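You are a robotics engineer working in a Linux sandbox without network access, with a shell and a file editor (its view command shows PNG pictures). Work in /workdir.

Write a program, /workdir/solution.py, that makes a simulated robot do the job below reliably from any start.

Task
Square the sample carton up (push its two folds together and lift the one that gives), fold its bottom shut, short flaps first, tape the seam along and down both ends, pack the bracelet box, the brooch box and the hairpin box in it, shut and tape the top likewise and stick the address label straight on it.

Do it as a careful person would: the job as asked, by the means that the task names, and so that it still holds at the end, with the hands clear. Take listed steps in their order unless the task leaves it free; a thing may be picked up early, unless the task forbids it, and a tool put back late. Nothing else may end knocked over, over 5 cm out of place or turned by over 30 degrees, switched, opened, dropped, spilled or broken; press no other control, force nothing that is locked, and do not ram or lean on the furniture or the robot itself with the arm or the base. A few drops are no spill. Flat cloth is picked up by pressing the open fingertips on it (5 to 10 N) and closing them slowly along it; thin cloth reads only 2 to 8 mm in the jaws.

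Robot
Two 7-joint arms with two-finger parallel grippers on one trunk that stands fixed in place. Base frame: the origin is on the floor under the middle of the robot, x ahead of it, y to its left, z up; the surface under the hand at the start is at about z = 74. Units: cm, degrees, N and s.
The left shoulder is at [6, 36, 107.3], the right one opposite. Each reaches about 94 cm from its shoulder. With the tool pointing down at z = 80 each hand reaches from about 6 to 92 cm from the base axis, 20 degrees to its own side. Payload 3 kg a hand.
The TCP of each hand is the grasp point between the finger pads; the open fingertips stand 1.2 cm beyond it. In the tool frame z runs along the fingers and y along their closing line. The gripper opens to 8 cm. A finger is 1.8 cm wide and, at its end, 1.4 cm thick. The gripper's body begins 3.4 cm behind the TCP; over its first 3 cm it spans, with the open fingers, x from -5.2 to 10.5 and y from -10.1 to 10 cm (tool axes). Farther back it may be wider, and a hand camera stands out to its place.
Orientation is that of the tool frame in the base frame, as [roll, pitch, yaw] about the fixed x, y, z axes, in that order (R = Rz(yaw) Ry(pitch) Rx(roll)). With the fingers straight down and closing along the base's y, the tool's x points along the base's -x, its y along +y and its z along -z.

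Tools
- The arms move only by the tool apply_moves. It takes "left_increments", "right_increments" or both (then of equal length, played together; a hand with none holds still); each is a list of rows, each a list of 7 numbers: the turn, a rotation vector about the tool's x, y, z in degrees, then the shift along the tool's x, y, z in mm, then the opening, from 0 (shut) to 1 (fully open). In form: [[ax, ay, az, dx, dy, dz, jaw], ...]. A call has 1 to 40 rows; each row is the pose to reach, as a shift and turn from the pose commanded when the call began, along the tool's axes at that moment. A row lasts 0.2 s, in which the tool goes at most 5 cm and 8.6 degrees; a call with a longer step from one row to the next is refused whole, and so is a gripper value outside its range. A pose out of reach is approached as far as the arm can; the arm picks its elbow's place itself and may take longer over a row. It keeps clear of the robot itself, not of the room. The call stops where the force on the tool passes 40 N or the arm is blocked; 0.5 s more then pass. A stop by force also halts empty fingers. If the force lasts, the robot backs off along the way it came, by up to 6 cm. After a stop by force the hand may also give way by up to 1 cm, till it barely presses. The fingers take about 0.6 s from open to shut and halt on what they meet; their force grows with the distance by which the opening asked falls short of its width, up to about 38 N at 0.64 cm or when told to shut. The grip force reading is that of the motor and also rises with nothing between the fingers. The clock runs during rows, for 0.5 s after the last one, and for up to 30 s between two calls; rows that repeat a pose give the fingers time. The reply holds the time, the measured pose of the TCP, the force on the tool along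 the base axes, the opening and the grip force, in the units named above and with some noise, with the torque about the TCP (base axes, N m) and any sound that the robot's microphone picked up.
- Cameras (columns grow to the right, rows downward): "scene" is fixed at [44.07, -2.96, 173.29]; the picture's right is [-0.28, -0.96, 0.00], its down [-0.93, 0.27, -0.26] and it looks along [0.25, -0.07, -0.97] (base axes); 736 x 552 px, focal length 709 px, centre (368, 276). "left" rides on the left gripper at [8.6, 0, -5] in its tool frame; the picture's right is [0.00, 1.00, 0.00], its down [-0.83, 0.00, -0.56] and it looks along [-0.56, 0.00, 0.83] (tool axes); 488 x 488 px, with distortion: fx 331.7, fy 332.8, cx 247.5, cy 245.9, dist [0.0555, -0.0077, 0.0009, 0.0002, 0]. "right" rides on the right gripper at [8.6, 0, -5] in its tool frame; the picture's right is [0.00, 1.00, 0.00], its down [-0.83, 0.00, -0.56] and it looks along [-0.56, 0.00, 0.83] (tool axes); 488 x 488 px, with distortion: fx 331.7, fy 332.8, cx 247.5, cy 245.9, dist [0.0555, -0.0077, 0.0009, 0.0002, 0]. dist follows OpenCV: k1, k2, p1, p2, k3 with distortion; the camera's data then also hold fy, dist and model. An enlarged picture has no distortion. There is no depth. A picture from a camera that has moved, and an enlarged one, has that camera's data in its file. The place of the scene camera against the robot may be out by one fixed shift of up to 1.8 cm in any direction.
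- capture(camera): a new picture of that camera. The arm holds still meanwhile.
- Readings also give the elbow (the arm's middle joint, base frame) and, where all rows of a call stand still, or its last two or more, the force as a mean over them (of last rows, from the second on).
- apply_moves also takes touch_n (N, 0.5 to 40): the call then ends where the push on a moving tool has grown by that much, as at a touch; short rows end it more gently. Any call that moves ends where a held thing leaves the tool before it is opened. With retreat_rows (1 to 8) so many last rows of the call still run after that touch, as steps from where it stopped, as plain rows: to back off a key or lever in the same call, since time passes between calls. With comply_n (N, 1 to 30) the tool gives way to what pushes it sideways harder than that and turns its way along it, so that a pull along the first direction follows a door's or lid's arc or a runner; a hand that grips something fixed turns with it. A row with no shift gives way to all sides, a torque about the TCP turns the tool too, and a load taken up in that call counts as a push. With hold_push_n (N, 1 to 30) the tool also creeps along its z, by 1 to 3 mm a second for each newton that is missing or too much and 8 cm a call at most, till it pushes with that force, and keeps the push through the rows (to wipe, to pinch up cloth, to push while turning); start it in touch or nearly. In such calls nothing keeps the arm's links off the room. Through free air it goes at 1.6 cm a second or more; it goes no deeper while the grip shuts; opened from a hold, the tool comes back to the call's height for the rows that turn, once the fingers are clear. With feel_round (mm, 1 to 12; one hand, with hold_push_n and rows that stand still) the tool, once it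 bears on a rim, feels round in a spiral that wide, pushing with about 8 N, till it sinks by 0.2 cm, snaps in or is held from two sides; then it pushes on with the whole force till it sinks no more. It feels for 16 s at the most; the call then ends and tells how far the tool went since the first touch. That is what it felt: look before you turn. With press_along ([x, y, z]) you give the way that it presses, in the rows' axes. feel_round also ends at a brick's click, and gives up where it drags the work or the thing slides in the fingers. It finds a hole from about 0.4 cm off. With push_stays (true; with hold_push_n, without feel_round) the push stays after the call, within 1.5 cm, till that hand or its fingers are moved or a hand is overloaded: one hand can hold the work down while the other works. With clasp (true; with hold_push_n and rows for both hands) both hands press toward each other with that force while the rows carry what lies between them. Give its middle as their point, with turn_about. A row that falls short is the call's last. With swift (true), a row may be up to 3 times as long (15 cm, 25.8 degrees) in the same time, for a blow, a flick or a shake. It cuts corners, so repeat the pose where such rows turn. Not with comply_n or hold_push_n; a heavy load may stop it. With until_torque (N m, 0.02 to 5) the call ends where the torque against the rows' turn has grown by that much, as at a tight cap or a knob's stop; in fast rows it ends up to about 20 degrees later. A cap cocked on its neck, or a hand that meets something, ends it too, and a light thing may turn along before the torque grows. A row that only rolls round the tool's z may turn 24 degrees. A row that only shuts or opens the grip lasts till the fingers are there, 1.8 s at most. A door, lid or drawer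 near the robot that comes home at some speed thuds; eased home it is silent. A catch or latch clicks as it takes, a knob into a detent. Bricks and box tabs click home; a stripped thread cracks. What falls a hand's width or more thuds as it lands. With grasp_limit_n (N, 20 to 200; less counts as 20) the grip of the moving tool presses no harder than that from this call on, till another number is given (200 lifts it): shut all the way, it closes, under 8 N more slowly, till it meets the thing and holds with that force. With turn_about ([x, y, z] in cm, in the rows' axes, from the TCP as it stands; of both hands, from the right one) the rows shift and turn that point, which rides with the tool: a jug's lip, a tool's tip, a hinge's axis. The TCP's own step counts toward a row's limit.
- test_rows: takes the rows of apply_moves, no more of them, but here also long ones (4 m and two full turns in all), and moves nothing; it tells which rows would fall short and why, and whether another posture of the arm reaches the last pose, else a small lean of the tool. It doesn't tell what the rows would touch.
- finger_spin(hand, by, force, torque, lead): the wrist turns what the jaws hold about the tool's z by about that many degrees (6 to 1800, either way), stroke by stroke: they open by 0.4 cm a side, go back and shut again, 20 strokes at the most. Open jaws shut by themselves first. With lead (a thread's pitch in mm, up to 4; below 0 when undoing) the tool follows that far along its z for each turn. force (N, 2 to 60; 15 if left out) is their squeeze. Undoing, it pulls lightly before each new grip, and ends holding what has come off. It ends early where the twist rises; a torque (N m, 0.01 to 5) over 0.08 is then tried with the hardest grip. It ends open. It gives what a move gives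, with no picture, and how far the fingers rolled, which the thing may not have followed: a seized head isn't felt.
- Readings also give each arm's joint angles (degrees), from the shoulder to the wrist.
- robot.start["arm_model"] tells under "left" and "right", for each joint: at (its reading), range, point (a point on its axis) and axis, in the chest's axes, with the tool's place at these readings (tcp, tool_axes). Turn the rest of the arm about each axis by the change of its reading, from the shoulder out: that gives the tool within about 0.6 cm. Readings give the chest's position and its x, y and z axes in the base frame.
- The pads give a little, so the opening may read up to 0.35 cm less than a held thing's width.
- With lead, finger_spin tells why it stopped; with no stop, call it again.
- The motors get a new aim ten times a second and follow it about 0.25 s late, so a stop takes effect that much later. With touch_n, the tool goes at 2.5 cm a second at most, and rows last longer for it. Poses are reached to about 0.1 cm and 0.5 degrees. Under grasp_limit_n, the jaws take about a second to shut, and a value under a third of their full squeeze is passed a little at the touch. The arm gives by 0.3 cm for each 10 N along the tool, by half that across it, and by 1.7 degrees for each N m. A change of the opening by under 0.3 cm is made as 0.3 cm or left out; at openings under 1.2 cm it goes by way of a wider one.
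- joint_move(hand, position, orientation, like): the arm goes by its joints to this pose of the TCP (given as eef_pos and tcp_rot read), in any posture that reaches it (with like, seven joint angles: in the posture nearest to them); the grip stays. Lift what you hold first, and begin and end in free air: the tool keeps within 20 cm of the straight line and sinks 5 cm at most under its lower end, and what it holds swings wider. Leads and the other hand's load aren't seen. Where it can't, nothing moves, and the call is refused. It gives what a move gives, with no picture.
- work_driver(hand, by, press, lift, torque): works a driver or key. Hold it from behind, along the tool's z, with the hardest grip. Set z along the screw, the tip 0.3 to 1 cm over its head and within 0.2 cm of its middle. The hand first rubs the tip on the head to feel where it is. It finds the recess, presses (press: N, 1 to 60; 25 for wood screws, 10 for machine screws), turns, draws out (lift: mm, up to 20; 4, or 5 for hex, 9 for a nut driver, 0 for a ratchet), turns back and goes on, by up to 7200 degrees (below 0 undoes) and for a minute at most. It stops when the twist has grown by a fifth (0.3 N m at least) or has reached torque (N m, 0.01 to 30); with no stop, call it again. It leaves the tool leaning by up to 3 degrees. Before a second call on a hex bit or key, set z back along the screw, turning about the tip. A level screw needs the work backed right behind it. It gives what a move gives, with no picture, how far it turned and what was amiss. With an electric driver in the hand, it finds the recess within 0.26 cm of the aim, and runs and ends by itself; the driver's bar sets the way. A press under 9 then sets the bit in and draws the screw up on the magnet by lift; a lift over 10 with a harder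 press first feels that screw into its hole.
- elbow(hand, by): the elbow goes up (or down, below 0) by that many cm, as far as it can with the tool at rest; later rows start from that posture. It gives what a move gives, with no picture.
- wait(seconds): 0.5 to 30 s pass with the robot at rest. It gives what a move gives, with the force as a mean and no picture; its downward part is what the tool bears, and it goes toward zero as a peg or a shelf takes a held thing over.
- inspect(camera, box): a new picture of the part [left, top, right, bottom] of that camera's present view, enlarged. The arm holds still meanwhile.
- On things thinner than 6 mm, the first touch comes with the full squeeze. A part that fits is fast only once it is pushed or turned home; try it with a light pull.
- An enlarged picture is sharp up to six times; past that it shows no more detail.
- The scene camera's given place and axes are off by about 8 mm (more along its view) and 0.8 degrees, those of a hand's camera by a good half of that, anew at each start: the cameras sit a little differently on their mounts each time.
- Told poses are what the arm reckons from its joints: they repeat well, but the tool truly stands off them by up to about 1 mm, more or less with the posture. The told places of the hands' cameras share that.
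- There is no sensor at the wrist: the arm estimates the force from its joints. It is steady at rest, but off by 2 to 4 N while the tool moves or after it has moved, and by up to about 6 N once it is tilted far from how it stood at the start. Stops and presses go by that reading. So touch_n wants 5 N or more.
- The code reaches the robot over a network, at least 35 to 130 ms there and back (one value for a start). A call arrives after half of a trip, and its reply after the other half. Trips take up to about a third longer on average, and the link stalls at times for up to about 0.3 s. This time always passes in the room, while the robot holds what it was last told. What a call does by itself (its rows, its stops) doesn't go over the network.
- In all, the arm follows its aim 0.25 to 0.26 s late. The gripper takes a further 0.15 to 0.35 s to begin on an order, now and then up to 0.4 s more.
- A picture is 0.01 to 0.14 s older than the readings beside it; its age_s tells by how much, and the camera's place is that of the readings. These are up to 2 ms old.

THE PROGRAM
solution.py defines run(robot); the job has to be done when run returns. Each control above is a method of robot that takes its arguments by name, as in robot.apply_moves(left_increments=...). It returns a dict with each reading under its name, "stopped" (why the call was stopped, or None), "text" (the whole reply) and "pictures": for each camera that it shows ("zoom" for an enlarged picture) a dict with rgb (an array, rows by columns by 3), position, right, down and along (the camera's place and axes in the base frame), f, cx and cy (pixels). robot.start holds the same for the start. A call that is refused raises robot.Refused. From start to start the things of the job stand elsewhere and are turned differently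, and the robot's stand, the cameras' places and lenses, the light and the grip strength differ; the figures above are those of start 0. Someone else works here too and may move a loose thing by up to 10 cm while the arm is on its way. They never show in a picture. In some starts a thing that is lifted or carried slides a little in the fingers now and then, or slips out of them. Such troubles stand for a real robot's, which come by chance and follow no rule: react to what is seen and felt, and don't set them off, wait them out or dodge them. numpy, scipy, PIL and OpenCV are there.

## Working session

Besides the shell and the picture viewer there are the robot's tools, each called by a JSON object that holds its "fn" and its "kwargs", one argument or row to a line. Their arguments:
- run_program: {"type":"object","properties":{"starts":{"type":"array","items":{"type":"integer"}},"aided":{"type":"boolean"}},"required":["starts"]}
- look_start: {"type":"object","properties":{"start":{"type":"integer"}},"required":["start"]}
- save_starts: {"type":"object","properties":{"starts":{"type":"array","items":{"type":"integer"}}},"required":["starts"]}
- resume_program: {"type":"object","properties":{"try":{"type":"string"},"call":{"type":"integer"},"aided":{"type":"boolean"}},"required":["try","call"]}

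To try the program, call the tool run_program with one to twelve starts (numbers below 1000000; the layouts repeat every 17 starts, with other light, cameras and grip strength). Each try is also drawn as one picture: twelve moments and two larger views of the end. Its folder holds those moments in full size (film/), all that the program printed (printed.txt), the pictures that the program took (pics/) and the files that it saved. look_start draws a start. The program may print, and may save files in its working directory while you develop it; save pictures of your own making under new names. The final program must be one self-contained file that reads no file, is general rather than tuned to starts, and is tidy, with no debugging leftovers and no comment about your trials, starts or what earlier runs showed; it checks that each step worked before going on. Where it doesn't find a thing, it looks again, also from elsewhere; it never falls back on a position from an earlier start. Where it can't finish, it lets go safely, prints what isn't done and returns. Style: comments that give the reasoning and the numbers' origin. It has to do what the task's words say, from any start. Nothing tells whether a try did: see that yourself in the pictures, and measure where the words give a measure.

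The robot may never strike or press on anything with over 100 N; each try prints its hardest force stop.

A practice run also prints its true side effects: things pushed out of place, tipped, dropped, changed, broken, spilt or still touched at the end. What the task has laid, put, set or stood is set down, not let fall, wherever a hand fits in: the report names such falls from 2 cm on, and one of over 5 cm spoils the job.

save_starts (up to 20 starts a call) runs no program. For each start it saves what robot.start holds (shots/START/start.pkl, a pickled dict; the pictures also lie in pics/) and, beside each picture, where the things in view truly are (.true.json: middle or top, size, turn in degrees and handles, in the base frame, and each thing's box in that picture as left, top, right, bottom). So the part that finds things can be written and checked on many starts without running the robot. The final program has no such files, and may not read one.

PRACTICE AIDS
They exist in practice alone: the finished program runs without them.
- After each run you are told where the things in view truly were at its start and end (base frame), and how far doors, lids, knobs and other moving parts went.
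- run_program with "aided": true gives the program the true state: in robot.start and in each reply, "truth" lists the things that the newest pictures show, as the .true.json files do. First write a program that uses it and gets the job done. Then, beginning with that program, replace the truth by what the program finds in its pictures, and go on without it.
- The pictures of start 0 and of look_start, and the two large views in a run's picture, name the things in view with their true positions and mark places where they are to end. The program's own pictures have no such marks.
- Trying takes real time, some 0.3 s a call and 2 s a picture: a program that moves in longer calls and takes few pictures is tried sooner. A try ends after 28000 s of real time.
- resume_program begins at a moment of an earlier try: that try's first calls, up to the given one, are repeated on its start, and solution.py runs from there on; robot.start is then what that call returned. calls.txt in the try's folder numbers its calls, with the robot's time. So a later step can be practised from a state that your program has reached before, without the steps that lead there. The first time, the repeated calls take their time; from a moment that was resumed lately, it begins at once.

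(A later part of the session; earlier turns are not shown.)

View /workdir/view/a182.jpg

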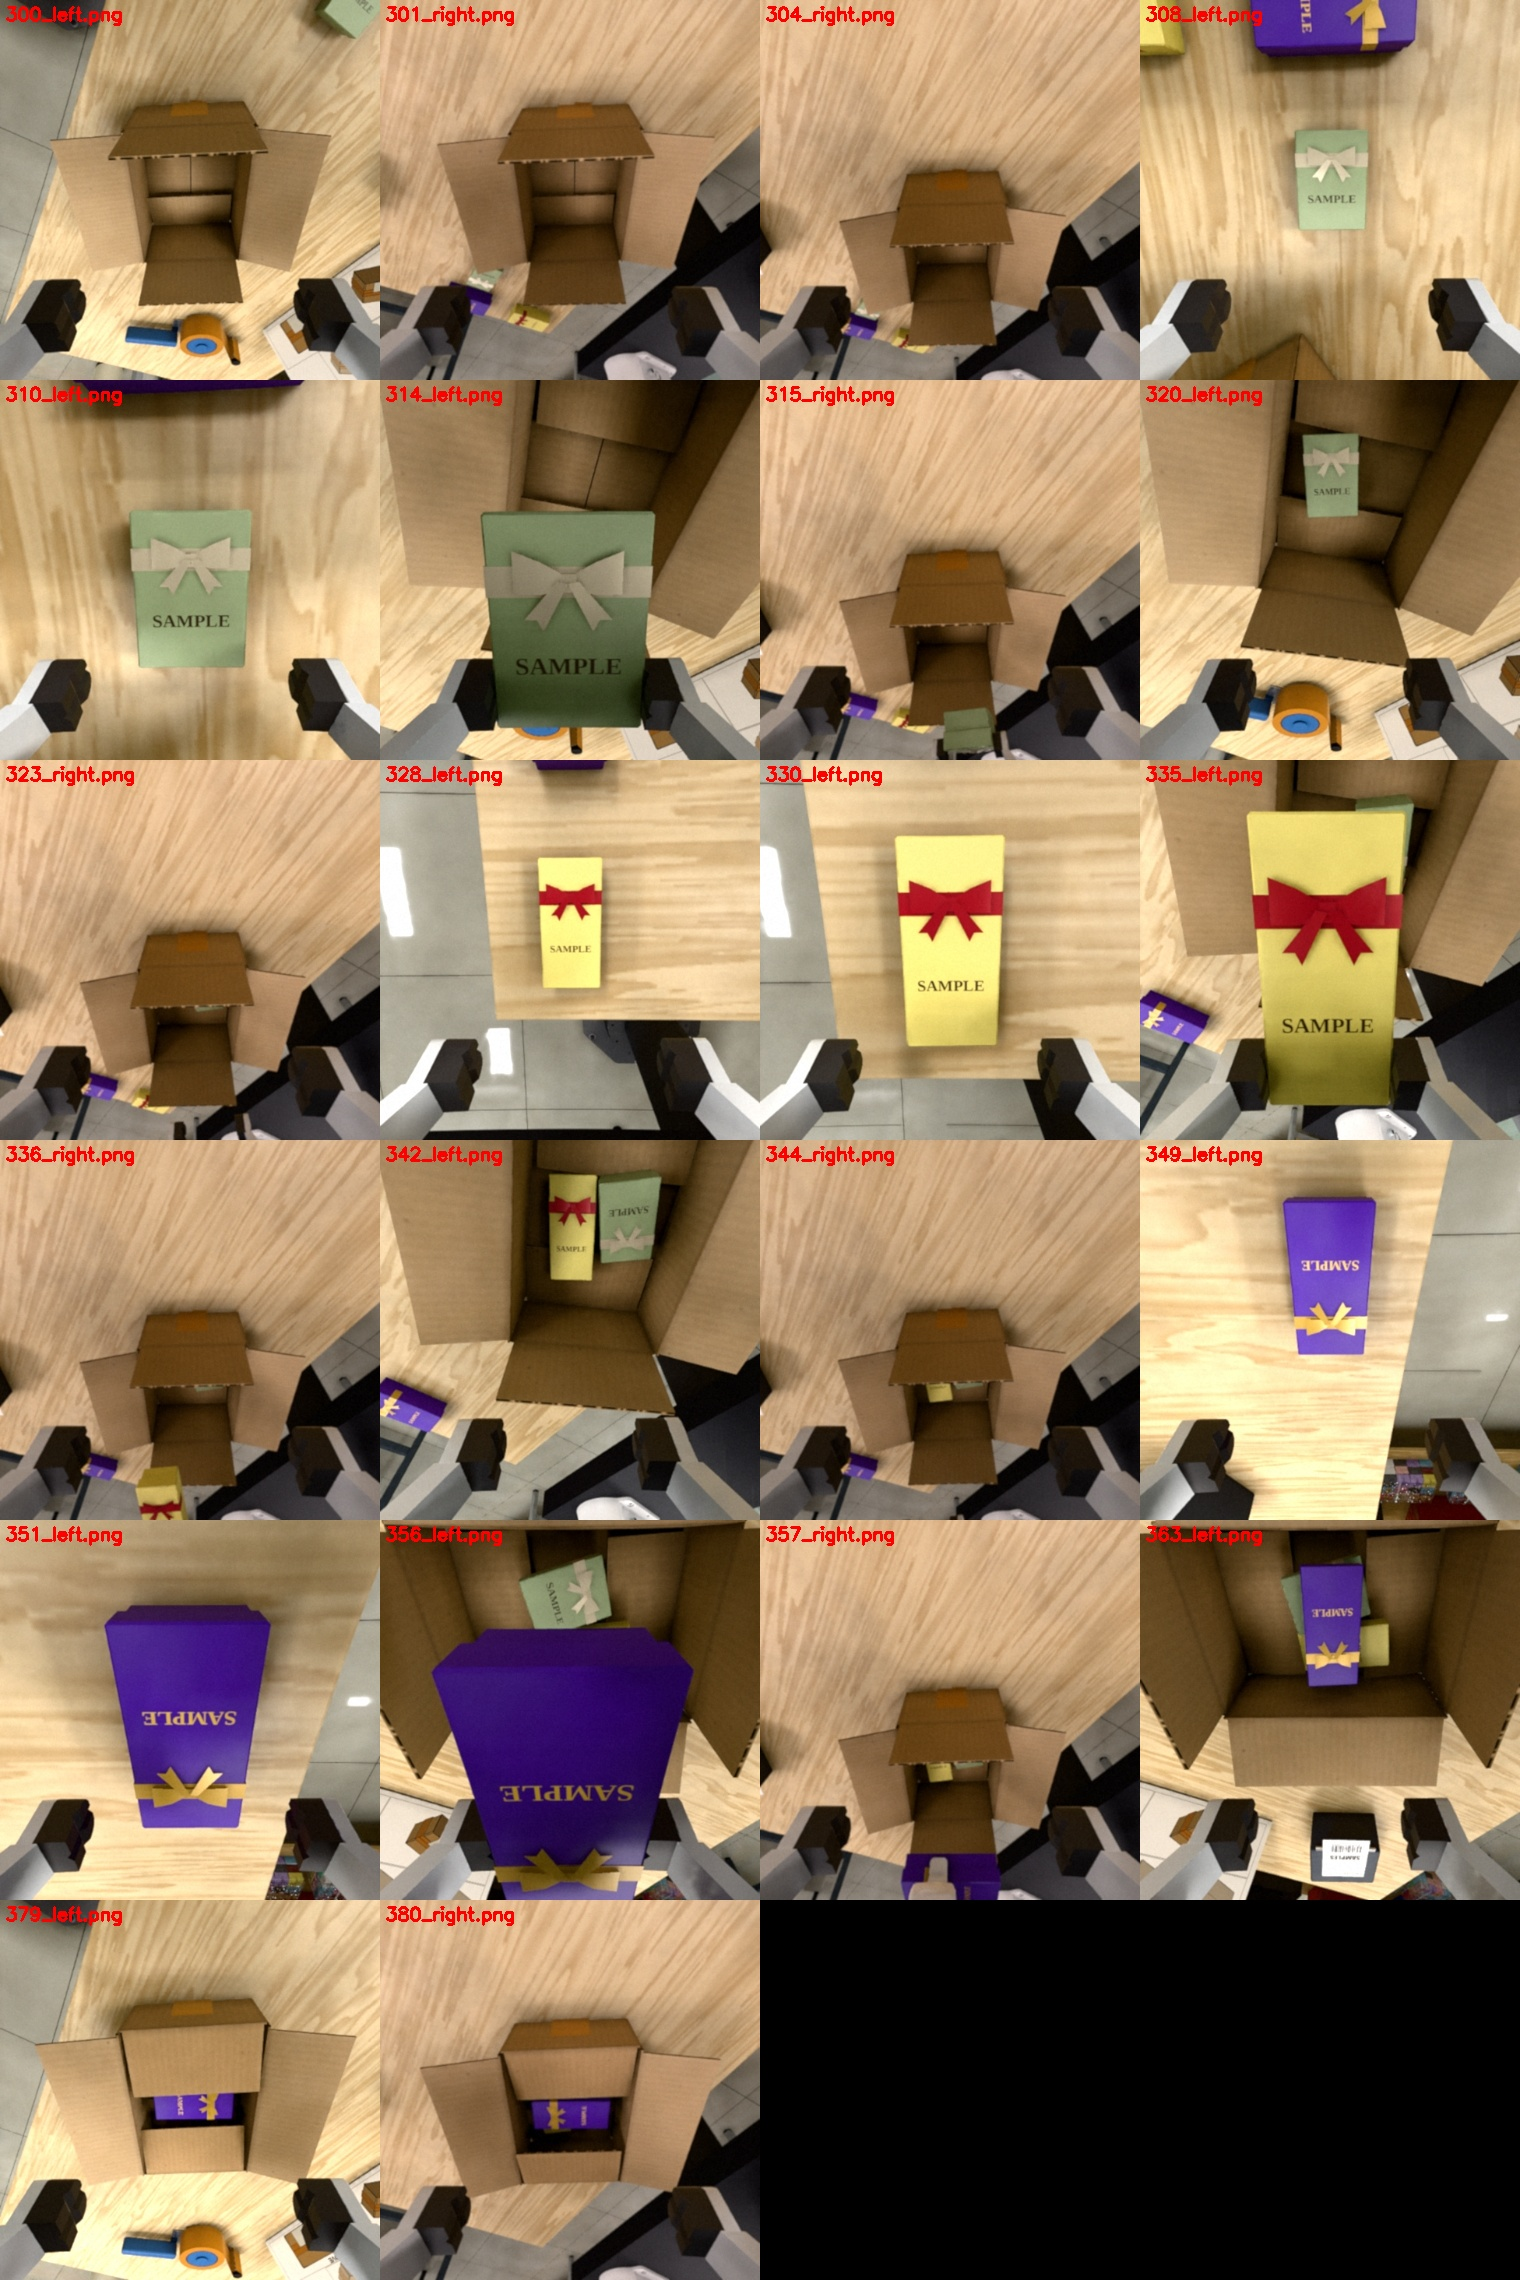

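```bash
cd /workdir && cat tools/t_inside.py; sed -n 620,1072p src/d_job.py
```

```text
import sys; sys.path.insert(0,'/workdir/tools')
from t_lids import *
import pv
def area(name,view,k):
    inside = lying_at(k.c + (TABLE + 5) * Z, k.heading).place(spots(0 * X, LONG, WIDE, 60))
    pixels, (least, most) = view.project(inside)[None], SHADED_LIDS[name]
    tints = view.read(cv2.GaussianBlur(view.shades, (0, 0), 1), pixels)[..., 1:] - view.camera.wood
    a=(((least < tints) & (tints < most)).all(axis=2) & view.sees(pixels)).mean()*LONG*WIDE
    assert (a>13)==Eyes.shows_inside(name,view,k); return a
def one(f):
    d,V=load(f); k=d['carton']; out=[]
    order=list(Job.PACKING); first=min(order.index(n) for n in d['names'])
    for name in order[first:]:
        t=d['truth'].get(name+' box'); ins=False
        if t: dd=vec(*t['centre'])-k.c; ins=abs(dd@k.a)<11 and abs(dd@k.n)<7.5
        out.append((name,bool(ins),len(V),max(area(name,v,k) for v in V),f))
    return out
if __name__=='__main__':
    from multiprocessing import Pool
    fs=sorted(sum([glob.glob(f'runs/{p}_start*/looks/*packed.pkl') for p in ('104','113','118')],[]))
    R=sum(Pool(2).map(one,fs),[])
    for n in BOXES:
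        for ins in (True,False):
            for nv in (1,2):
                A=sorted(r[3] for r in R if r[:3]==(n,ins,nv))
                if A: print(n,'inside' if ins else 'outside',nv,len(A),np.round([A[0],np.median(A),A[-1]],1))
    fs=pv.files('126_start174'); F={os.path.basename(f)[:3]:f for f in fs}
    e=Eyes(None); e.calibrate([pv.view(f,e) for f in fs[:6]]); k=Carton(vec(54.8,-10.8,0),-59.8,'upright',92.6)
    for n,gap in(('287',5.7),('323',8),('324',8),('344',5.5)): print(n,{c:round(area(c,pv.view(F[n],e,gap),k),1) for c in BOXES})
        """Shut both long flaps, one under each hand, then hold both down with the left hand alone."""
        arms, k = self.arms, self.carton
        sides = {'right': 'near', 'left': 'far'}

        def at(hand, angle):
            return self.behind_flap(k, sides[hand], angle, 5.5 if hand == 'right' else 0)
        # Both hands meet their flaps at once and end at once, so that their pushes on the carton cancel.
        ways = {hand: [at(hand, angle) for angle in np.linspace(k.flaps[side] - 5, 90, 13)]
                for hand, side in sides.items()}
        arms.hop({hand: way[0] + (-2.5 * k.inward(sides[hand])) for hand, way in ways.items()}, k.rim + 18)
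        # A short flap that stands too high would jam them, and would then have to be creased again.
        self.creased.discard(k.stage)
        arms.move(ways, step=0.6, settle=2)
        self.creased.add(k.stage)
        self.carton = k.folded(near=40, far=40)
        arms.move({hand: way[-1] + (-0.45 * Z) for hand, way in ways.items()}, step=0.3)
        arms.wait(8)

        # The left hand lets its flap rise and comes back from the left end, a finger on either side of the seam.
        def straddle(angle):
            return tip_at(k.on_flap('far', angle, 6, -1) - 8 * k.a - 1.7 * k.n, tool(k.a, 20, -k.a), 0.9, 3.4)
        back = [at('left', angle) for angle in (75, 60, 45, 30, 15)]
        arms.go('left', back + [back[-1] + (6 * Z + k.n)], step=1.5)
        arms.hop({'left': straddle(10).at_height(k.rim + 18)}, k.rim + 18)
        seen = self.eyes.carton(self.eyes.look('left'), k.folded(near=90, far=40))
        if np.linalg.norm(seen.c - k.c) > 1.5 or abs(seen.heading - k.heading) > 5:
            raise Snag('the carton has slid away under the hands')
        arms.go('left', straddle(10) + 3 * Z, step=4.5)
        arms.go('left', [straddle(angle) for angle in (10, 25, 40, 55, 70, 80, 90)], step=0.8)
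        arms.shift('left', -0.6 * Z, step=0.3, settle=2)
        arms.go('right', [arms.aim['right'] + 1.5 * Z, arms.aim['right'] + (8 * Z - 5 * k.n)])
        self.carton, self.next_carton = k.folded(near=90, far=90), self.carton
        self.view_carton(hands=['right'], apart=18)

    # ------------------------------------------------------------ the tape gun

    def gun_ready(self):
        """Whether the gun lies so that the right hand can take it for taping."""
        gun = self.gun
        return (on_its_plate(gun) and abs(gun.heading) < 40 and gun.p[0] > 40 and gun.p[1] < -44
                and self.arms.spare_reach('right', gun @ gun_grip()) > 0)

    def gun_in_place(self):
        return np.linalg.norm(self.gun.p - self.gun_home.p) < 2.5 and angle_between(self.gun.R, self.gun_home.R) < 10

    def grasp_handle(self, grip):
        """Look at the gun from above, again if it has moved, and shut the jaws on its handle."""
        arms = self.arms
        for attempt in range(4):
            arms.go('right', arms.within_reach('right', self.gun @ grip + 11 * Z), settle=2)
            was, self.gun = self.gun, self.eyes.gun(self.eyes.look('right'), self.gun)
            pose = self.gun @ grip
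            if np.linalg.norm(self.gun.p - was.p) < 1.5:
                arms.go('right', pose + 4.5 * Z)
                if not arms.go('right', pose + 1.1 * Z, step=0.5, touch_n=8):
                    break
        else:
            raise Snag("the fingers do not get down beside the gun's handle")
        arms.go('right', pose, step=0.3)
        arms.grip('right', 0, grasp_limit_n=200)
        if not 1.7 < arms.width('right') < 3.6:       # it measures 2.2 by 3.1
            raise Snag("the gun's handle is not between the fingers")

    def take_gun(self):
        # Leaning 2 degrees more and 0.2 cm deeper than it will hold it, the hand presses on the handle's tail.
        grip = Pose(vec(5.3, 0, -0.15), tool(X, 29, X), 4.8)
        pose = self.gun @ grip
        # Elbow out and wrist turned over: from the usual posture the last joint would not go far enough.
        bearing = heading_of(pose.p - SHOULDER['right'])
        posture = [bearing - 50, 45, 38, 120, -90, 10, bearing - 120 - self.gun.heading]
        self.arms.hop({'right': pose + 18 * Z}, 104, {'right': posture})
        self.grasp_handle(grip)
        self.gun_home = self.gun_home or self.gun

    def gun_way(self, gun, grip):
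        """The hand's way, in three legs, from just over a lying gun to upright beyond the carton's right end.

        The gun is heavy and might slip, so it stays 4.5 cm over the table, just enough to pass a gift box.
        It is drawn back from the leaflet before it swings round.
        """
        k, start = self.carton, (gun @ grip).p
        stations = [(*start[:2], gun.heading, 0), (min(start[0], 57), max(start[1], -68), gun.heading, 27),
                    (58, -52, k.heading - 45, 35), (*(k.c + 25 * k.a)[:2], k.heading - 90, 90)]

        def pose(x, y, heading, pitch):
            R = turned(Z, heading) @ turned(Y, pitch)
            return Pose(vec(x, y, TABLE + 4.5 + (R @ (grip.p - NOSE_TIP))[2]), R @ grip.R)
        return [[pose(*values) for values in np.linspace(a, b, 6)] for a, b in itertools.pairwise(stations)]

    def carry_gun(self, legs):
        for leg in legs:
            self.arms.lower_elbow('right', 112)
            self.arms.go('right', leg)

    def lay_gun(self, grip, legs):
        """Take the held gun along a way and lay it down where it was first taken from."""
        arms, pose = self.arms, self.gun_home @ grip
        self.put_down = None
        self.carry_gun(legs)
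        arms.go('right', pose + 1.5 * Z)
        arms.go('right', pose + (-1 * Z), step=0.3, touch_n=5)
        arms.grip('right', 4.8)
        arms.go('right', pose.opened(4.8) + 18 * Z, settle=2)
        self.gun = self.eyes.gun(self.eyes.look('right'), self.gun_home)

    def put_gun_back(self):
        self.arms.park('left')
        self.take_gun()
        self.arms.shift('right', 4.5 * Z, step=1.5)
        self.lay_gun(gun_grip(), [[self.gun_home @ gun_grip() + 4.5 * Z]])

    def tail_grips(self, gun):
        """The ways to take a gun by the tail of its handle, each after the room that it leaves."""
        u, tail = unit(level(gun.R[:, 0])), gun.place(TAIL)
        tail[2] = max(tail[2], TABLE + TIP + 0.5)
        others, own = self.solids(but='gun'), [(gun @ pose, size) for pose, size in (HANDLE, GUN_BODY)]
        for lean, side in itertools.product((10, 0, 20, -10, 30, -25, 40), (-1, 1)):
            pose = Pose(tail, tool(u, lean, side * u), 4.8)
            hand = self.arms.outline('right', pose)
            over_table = hand[:, 2].min() - TABLE
            room = min(self.room_for('right', pose, others), 2 * clearance(hand, own), 6 * over_table, 2.5)
            yield room - abs(lean - 10) / 100, pose

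    def gun_room(self, gun):
        return max(map(first, self.tail_grips(gun)))

    def free_gun(self):
        """Slide a fallen gun by its roll toward the open part of the table.

        On edge it would only rock, so it is first tipped onto a side, onto the plate if there is room.
        """
        gun, blocks = self.gun, self.solids(but='gun')
        roll, w = gun.place(ROLL), gun.R[:, 2]
        top = roll + min(2.4 / max(abs(w[2]), 0.01), 5.35 / max(np.linalg.norm(level(w)), 0.01)) * Z

        def tipping(shift):
            landing = ring(level(roll + shift) + GUN_LEVEL * Z, 5.35)
            return min(clearance(landing, blocks), self.eyes.margin(landing).min() - 3, 1) - 0.1 * shift @ w

        def sliding(shift):
            passing = min(clearance((gun + t * shift).place(GUN_OUTLINE), blocks) for t in (0.3, 0.6, 1))
            return (self.gun_room(gun + shift) + 2 * min(passing, 0.5) + min(self.eyes.margin(roll + shift) - 12, 0)
                    - 0.1 * np.linalg.norm(level(gun.p + shift) - (58, -55, 0)))
        if abs(w[2]) < 0.5:
            # The fingertips rise a little with the roll's rim as it tips.
            shift = self.pick([8 * side * unit(level(w)) + 0.6 * Z for side in (1, -1)], tipping)
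        else:
            shift = self.pick([d * direction(heading) for d in (7, 14) for heading in range(0, 360, 20)], sliding)
        self.nudge(top, shift, blocks + [(gun @ HANDLE[0], HANDLE[1])])
        self.take_stock(1)

    def right_gun(self):
        """Hang a fallen gun from the tail of its handle and lay it down again, plate down, where it can be taken."""
        arms, gun, blocks = self.arms, self.gun, self.solids(but='gun')
        _, pose = self.pick(self.tail_grips(gun), first)
        arms.give_way('left', pose.p)
        arms.hop({'right': pose + 14 * Z}, max(104, self.carton.height + 14))
        self.grasp_handle(gun.inverse() @ pose)
        length = NOSE_TIP[0] - TAIL[0] + 0.7      # it creeps a little in the jaws
        # It can only swing about the jaws' closing line. That settles on which side the camera must end.
        on_edge, closing = arms.width('right') > 2.65, gun.R.T @ pose.R[:, 1]
        facing = np.sign(closing[2] if on_edge else -closing[1])
        ahead = direction(0 if facing < 0 else -20)       # so the last joint has room
        camera = facing * ahead

        def rising(nose, angle, lean):
            """The hand holds the tail of a gun that stands on its nose, at this angle from the vertical."""
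            back, up = length * sind(angle), length * cosd(angle) - NOSE_TIP[2] * sind(angle)
            return Pose(level(nose) - back * ahead + (TABLE + up) * Z, tool(ahead, lean, camera))
        # The jaws' friction lifts the nose when it is still 20 to 40 degrees short of hanging straight.
        # The hand leans by the first figure, so that the gun hangs nearly straight once the hand is upright.
        held, u = arms.aim['right'], unit(level(gun.R[:, 0]))
        leaning = Pose(held.p + 8 * Z, tool(u, 20, level(held.R[:, 0])))
        arms.go('right', arms.column('right', held, leaning.p[2])
                + arms.column('right', leaning, max(gun.place(ROLLER)[2], TABLE + 3) + length), step=1)
        nose = max((vec(76, y, 0) for y in (-58, -66, -50, -74)),
                   key=lambda nose: min(3, clearance(nose + TABLE * Z + spots(-14 * X, 34, 20), blocks)))
        hanging = spots(0 * X, 16, 16, 4) + length * Z
        arms.carry('right', rising(nose - 8 * ahead, 0, 0) + 3 * Z, hanging, blocks)
        # Leaning the hand brings the nose ahead on whichever side it hung. On the arc that follows, the
        # nose comes down at the same spot whatever its angle.
        arms.go('right', [rising(nose, 0, 40) + 2 * Z] + [
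            rising(nose, angle, np.interp(angle, (25, 55), (40, 12))) for angle in range(0, 91, 10)], step=1.5)
        laid = arms.aim['right']
        if on_edge:
            # Taken across the plate, it now stands on its roller. Past 20 degrees it tips onto the plate.
            arms.go('right', Pose(laid.p + 1.5 * Z + 3 * np.cross(Z, ahead), turned(ahead, -35) @ laid.R), turn=3)
        arms.grip('right', OPEN)
        arms.go('right', [arms.aim['right'] + (-5 * arms.aim['right'].R[:, 2]),
                          laid.opened(OPEN) + (16 * Z + 8 * ahead)], settle=2)
        self.gun = self.eyes.gun(self.eyes.look('right'), lying_at(
            nose - (length + TAIL[0]) * ahead + GUN_LEVEL * Z, heading_of(ahead)))

    # ------------------------------------------------------------ taping

    def check_tape(self):
        """Where the tape has not taken, the seam is taped again, twice at the most."""
        stage = self.carton.stage
        gaps = self.tape_gaps[stage] = self.eyes.tape_gaps(self.view_carton(), self.carton)
        self.tries[stage] += 1
        if gaps and self.tries[stage] < 3:
            self.taped.remove(stage)
            del self.tape_gaps[stage]
            self.next_carton = self.carton.folded(near=40, far=40)
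            raise Snag('there is no tape ' + ' or '.join(gaps))

    def tape_seam(self):
        """Roll the tape up the right end wall, along the seam and down the left end wall, and cut it there."""
        self.shut_long_flaps()
        arms, eyes, k = self.arms, self.eyes, self.carton
        top, grip = k.rim + 0.2, gun_grip()
        self.next_carton = k.folded(near=40, far=40)

        def roller(s, up, lean=0):
            """The roller's axle s along the way from the middle and `up` over the top; the gun leans forward."""
            R = turned(-k.n, lean) @ np.column_stack([-Z, k.a, -k.n])
            return Pose(k.c - s * k.a + (top + up) * Z - R @ ROLLER, R) @ grip

        def way_back():
            """Clear of the carton, over its top if need be, and home by the legs that the gun has come."""
            held = arms.aim['right'] @ grip.inverse()
            legs = [leg[::-1] for leg in self.gun_way(self.gun_home, grip)[::-1]]
            s = (k.c - held.place(ROLLER)) @ k.a
            if held.p[1] < -44:
                return legs[2 if held.heading > -45 else 1:]
            if s < -11:
                return [[roller(-19, -3)]] + legs
            return [[roller(s + 3, 3.5, 30), roller(0, 3.5), roller(-19, 3.5)]] + legs
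        self.take_gun()
        self.put_down = lambda: self.lay_gun(grip, way_back())
        arms.shift('right', 4.5 * Z, step=1.5)
        self.carry_gun(self.gun_way(self.gun, grip))
        arms.go('right', roller(-16, 0.8), settle=3)
        facing, own = eyes.look(*HANDS)
        turn = eyes.gun_turn(facing, own.tool)
        grip = gun_grip(eyes.gun_slide(own, turn), turn)
        # The tape reaches 4.3 cm down each end wall; the two strips would meet at 5.
        arms.go('right', roller(-15, -4.3, -10))
        # The axle is 12.55 from the middle when the roller touches an end wall; the rest is pressure. Sideways
        # the gun yields in the jaws at about 5 N, so the way leads ever deeper to keep that force up.
        arms.go('right', [roller(-13.2, -4.3, -10), roller(-11.1, -4.3, -10)], step=0.4, settle=2)
        arms.go('right', roller(-10.4, -0.7, -10), step=0.4, settle=1)
        # The roller would catch on the flaps' edge: it passes 0.5 cm over it and then comes down.
        arms.go('right', [roller(-12.2, -0.3, -5), roller(-12.2, 0.8), roller(-11.6, 1.8), roller(-10.6, 1.8)],
                step=0.4)
        arms.go('right', roller(-10.6, 1.0), step=0.3, settle=2)
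        arms.go('right', roller(-2, 1.0), step=0.7)

        # The tape now holds the flaps. The left hand clears the way and steadies the carton from the far side.
        hold = Pose(k.c - 2 * k.a + 6.3 * k.n + (top + 1.5) * Z, tool(-k.n, 35, -Z), 4.8)
        arms.go('left', [arms.aim['left'] + 6 * Z,
                         replace(arms.aim['left'], p=k.c - 16 * k.a + 14 * k.n + (top + 12) * Z)])
        arms.swing('left', hold + (6 * Z + 3 * k.n), [-20, 60, 50, 80, 20, 90, -110])
        arms.go('left', hold + 1 * Z)
        arms.go('left', hold + (-1 * Z), step=0.4, settle=2)
        grip = gun_grip(eyes.gun_slide(*eyes.look('right'), turn), turn)
        # The blade trails the roller: the gun leans forward to keep it off the wall, and back again to cut.
        # Leaning, it yields in the jaws: the roller must go well past the edge, and runs 1.3 cm lower on the wall.
        arms.go('right', [roller(3, 1, 20), roller(9, 1, 50)], step=1, turn=3)
        arms.go('right', [roller(11.5, 1, 55), roller(13.4, 0.8, 62), roller(13.2, -0.6, 66), roller(11.6, -0.8, 66),
                          roller(11.2, -2, 66), roller(11, -3, 66)], step=0.4, turn=2, settle=2)
        arms.go('right', [roller(11.4, -3, 54), roller(11.5, -3, 46), roller(11.9, -3, 30)], step=0.5, turn=2, settle=2)
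        self.taped.add(k.stage)
        self.next_carton = None
        arms.go('right', roller(15, -3, 30), step=0.5)
        arms.shift('left', 8 * Z + 3 * k.n)
        self.lay_gun(grip, way_back())

    @staticmethod
    def clamp(k, z, roll=0, pitch=14, off=0):
        """Both hands' open fingertips on the end walls. Only the pads grip, and past 14 degrees they lose touch."""
        poses, axis = {}, direction(k.heading + k.skew - 90)
        pitch *= cosd(roll)     # so the wrists are raised, whichever way up the hands are
        for hand, m in (('right', -axis), ('left', axis)):
            # 0.5 cm inside the wall's face gives a clamping force of about 12 N.
            R = tool(m, 90 - pitch, Z)
            p = (0.5 - 11.36 - off - 0.9 * sind(abs(pitch))) * m - TIP * R[:, 2]
            poses[hand] = Pose(k.c + z * Z, turned(axis, roll)) @ Pose(p, R, OPEN)
        return poses

    def turn_over(self):
        """Clamp the end walls between the open hands and roll the carton over about its seam."""
        arms, k = self.arms, self.carton
        held = 84.8         # the cameras, which hang below the hands at first, just clear the table
        stood = TABLE + k.rim + CARD - held
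        turned_over = Carton(self.work_place, self.SEAM, 'upright', 180 - k.skew)
        # From these postures the last joints have room for the half turn.
        arms.hop(self.clamp(k, held + 5, 180, 26, 5), 106,
                 {'right': [9, 46, -8, 94, 56, 88, -148], 'left': [16, 24, 16, 136, 144, 41, -172]})
        arms.move(self.clamp(k, held, 180, off=2), step=1.5)
        arms.move(self.clamp(k, held, 180), step=0.5, settle=2)
        self.next_carton, self.put_down = turned_over, functools.partial(self.lower, *HANDS)
        # Its open flaps swing 13.4 cm from the line between the hands. With that line turned by 10 degrees,
        # the left wrist stays clear of its limit.
        aloft = replace(turned_over, heading=self.SEAM - 10)
        arms.together([self.clamp(k, held + 4, 180), *(self.clamp(aloft, 91, roll) for roll in range(180, -1, -30)),
                       self.clamp(turned_over, stood + 1.5)], step=2, turn=6)
        arms.move(self.clamp(turned_over, stood - 0.4), step=0.15, touch_n=6)
        z = arms.aim['right'].p[2] - 0.3
        self.put_down, self.carton = None, turned_over
        arms.together([self.clamp(turned_over, z, off=2.5), self.clamp(turned_over, z + 4, 0, 26, 4)], step=1)
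        self.view_carton()

    # ------------------------------------------------------------ label

    def label_grip(self):
        # Any flatter than 50 degrees from the vertical, the hand's body would meet the table.
        R = tool(X, 50, Y)
        return self.label @ Pose(vec(1.6 - LABEL[0] / 2, 0, 0.3) - TIP * R[:, 2], R, 3.6)

    def room_at_label(self, shift=0 * X):
        """What the shut carton, so shifted, leaves of the room that the hand needs before the label."""
        k, pose = self.carton, self.label_grip()
        hand = np.vstack([self.arms.outline('left', pose + back * self.label.R[:, 0]) for back in (0, -3, -6)])
        return clearance(hand, [(lying_at(k.c + shift + (TABLE + 5) * Z, k.heading), vec(LONG, WIDE, WALL) + CARD)])

    def make_room_at_label(self):
        """Slide the shut carton aside by as little as will do."""
        self.view_carton()
        k, others = self.carton, self.solids(but='carton')

        def merit(shift):
            outline = lying_at(k.c + shift + TABLE * Z, k.heading).place(spots(0 * X, LONG, WIDE))
            return min(self.room_at_label(shift), self.eyes.margin(outline).min() + 2, clearance(outline, others), 3)
        shift = max((d * direction(heading) for d in range(3, 22, 2) for heading in range(-180, -44, 15)), key=merit)
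        self.nudge(k.c + (k.rim + CARD / 2) * Z, shift, others, OPEN)
        self.carton = replace(k, c=k.c + shift)
        self.view_carton()

    def stick_label(self):
        """Peel the label off by its overhang and lay it, far end first, along the top's far flap."""
        arms = self.arms
        arms.park('right')
        pose, u = self.label_grip(), self.label.R[:, 0]
        # With the elbow out, the wrist can hold the hand this flat.
        posture = [-heading_of(pose.p - SHOULDER['left']) - 40, 58, 48, 95, -125, 35, 12]
        arms.hop({'left': pose + (9 * Z - 6 * u)}, 102, {'left': posture})
        for attempt in range(3):
            was, self.label = self.label, self.eyes.label(self.eyes.look('left'), self.label)
            pose, u = self.label_grip(), self.label.R[:, 0]
            if self.room_at_label() < 0.5:
                return
            if np.linalg.norm(self.label.p - was.p) < 1.5:
                break
            arms.go('left', pose + (9 * Z - 6 * u), settle=2)
        arms.go('left', pose + (1 * Z - 4 * u))
        arms.go('left', pose, step=1)
        arms.grip('left', 0)
        arms.go('left', [pose.opened(0) + rise for rise in (2 * Z, 5 * Z + u, 9 * Z + 2 * u, 15 * Z + 2 * u)], step=1)
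        self.view_carton(hands=['right'], apart=22)
        k = self.carton
        middle = k.c + WIDE / 4 * k.n + (k.rim + CARD / 2) * Z

        def lay(along, up, gap=0):
            return Pose(middle + along * k.a + up * Z, tool(k.a, 50, k.n), gap)

        def dab(along, up, lean):
            return tip_at(middle + along * k.a + up * Z, tool(-k.a, lean, k.a), 0.9 * (lean > 0), 3.2)
        # Its free end hangs 7.2 cm ahead of the TCP and 8.6 cm below it.
        arms.go('left', lay(-1.7, 13))
        arms.go('left', [lay(-1.7, 8.8), lay(-2, 8.2), lay(-3.2, 6), lay(-4.4, 4), lay(-5, 2.6)], step=0.7)
        # The glue holds the lower finger too: the right hand pins the label while the left one pulls away.
        arms.go('right', [dab(8, 8, 20), dab(4, 1, 20)])
        arms.go('right', dab(4, -0.4, 20), step=0.4, settle=2)
        arms.grip('left', 1)
        arms.go('left', [lay(-6.5, 2.8, 1), lay(-8.5, 3.5, 1), lay(-12, 8, 1), lay(-14, 14, 1)], step=0.5)
        arms.park('left')
        for along in (4.6, 2.3, 0, -2.3, -4.6):
            arms.go('right', [arms.aim['right'] + 2 * Z, dab(along, 1.5, 0)])
            arms.go('right', dab(along, -0.3, 0), step=0.5, settle=3)
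        self.eyes.stuck_label(self.view_carton(), lying_at(middle, k.heading))
        self.labelled = True

    # ------------------------------------------------------------ all of it

    def next_step(self):
        """What the state of the things calls for."""
        k = self.carton
        astray = self.gun_home and not self.gun_in_place()
        if astray and not self.gun_ready():
            return self.right_gun if self.gun_room(self.gun) > 1 else self.free_gun
        if self.boxes_on_edge():
            return self.tip_box
        if k.stage in self.taped and k.stage not in self.tape_gaps:
            return self.check_tape
        # Turned more than 50 degrees from the arm's bearing, the gun cannot be taken in the posture for taping.
        if astray and ('upright' in self.taped or self.gun.heading - heading_of(self.gun.p - SHOULDER['right']) > 50):
            return self.put_gun_back
        if k.stage != 'upright' and self.boxes_in_the_way():
            return self.clear_workplace
        if k.stage == 'lying':
            if not self.lies_in_place(2.5, 7):
                return self.drag_flat
            return self.open_tube if k.skew < 10 else self.stand_tube
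        if self.labelled:
            return None
        if 'upright' in self.taped:
            return self.stick_label if self.room_at_label() > 0.5 else self.make_room_at_label
        if k.skew < 80:
            return self.square_up
        if not self.stands_in_place() and self.tries[self.slide_carton] < 6:
            return self.slide_carton
        if k.stage in self.taped:
            return self.turn_over
        if k.stage == 'upright' and self.boxes:
            return self.spread_long_flaps if max(k.flaps[side] for side in LONG_FLAPS) > -50 else self.pack
        return self.tape_seam if k.stage in self.creased else self.crease_short_flaps

    def let_go(self, trouble):
        """Set down what is still held, open the jaws, and draw the hands back and up."""
        arms = self.arms
        put_down, self.put_down = self.put_down, None
        if put_down and not isinstance(trouble, Slip):
            with contextlib.suppress(*self.troubles):
                put_down()
        for hand in HANDS:
            with contextlib.suppress(*self.troubles):
                arms.grip(hand, min(OPEN, arms.width(hand) + 2), grasp_limit_n=200)
                if arms.aim[hand].p[2] < 104:
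                    arms.shift(hand, -4 * arms.aim[hand].R[:, 2], step=1)
                    arms.rise(110, hand)
            if arms.aim[hand].p[2] < 104:
                with contextlib.suppress(*self.troubles):
                    arms.unwind(hand, 110)

    def left_undone(self):
        parts = {'shutting and taping the bottom': self.tape_gaps.get('bottom up') == [],
                 **{f'packing the {name} box': name in self.packed for name in BOXES},
                 'shutting and taping the top': self.tape_gaps.get('upright') == [],
                 'sticking the label on': self.labelled}
        return [part for part, done in parts.items() if not done]

    def work(self):
        """Work through the steps; after a setback let go, look round and go on from what is seen."""
        for setbacks in range(16):
            try:
                self.take_stock(setbacks)
                while (step := self.next_step()) and self.tries[step] < 10:
                    self.tries[step] += 1
                    step()
                return
            except self.troubles as trouble:
                print('Setback:', trouble)
                self.let_go(trouble)


def run(robot):
    job = Job(robot)
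    job.work()
    with contextlib.suppress(*job.troubles):
        job.arms.park(*HANDS)
    undone = job.left_undone()
    print('Not done: ' + ', '.join(undone) + '.' if undone else 'The carton is packed, taped and labelled.')
```

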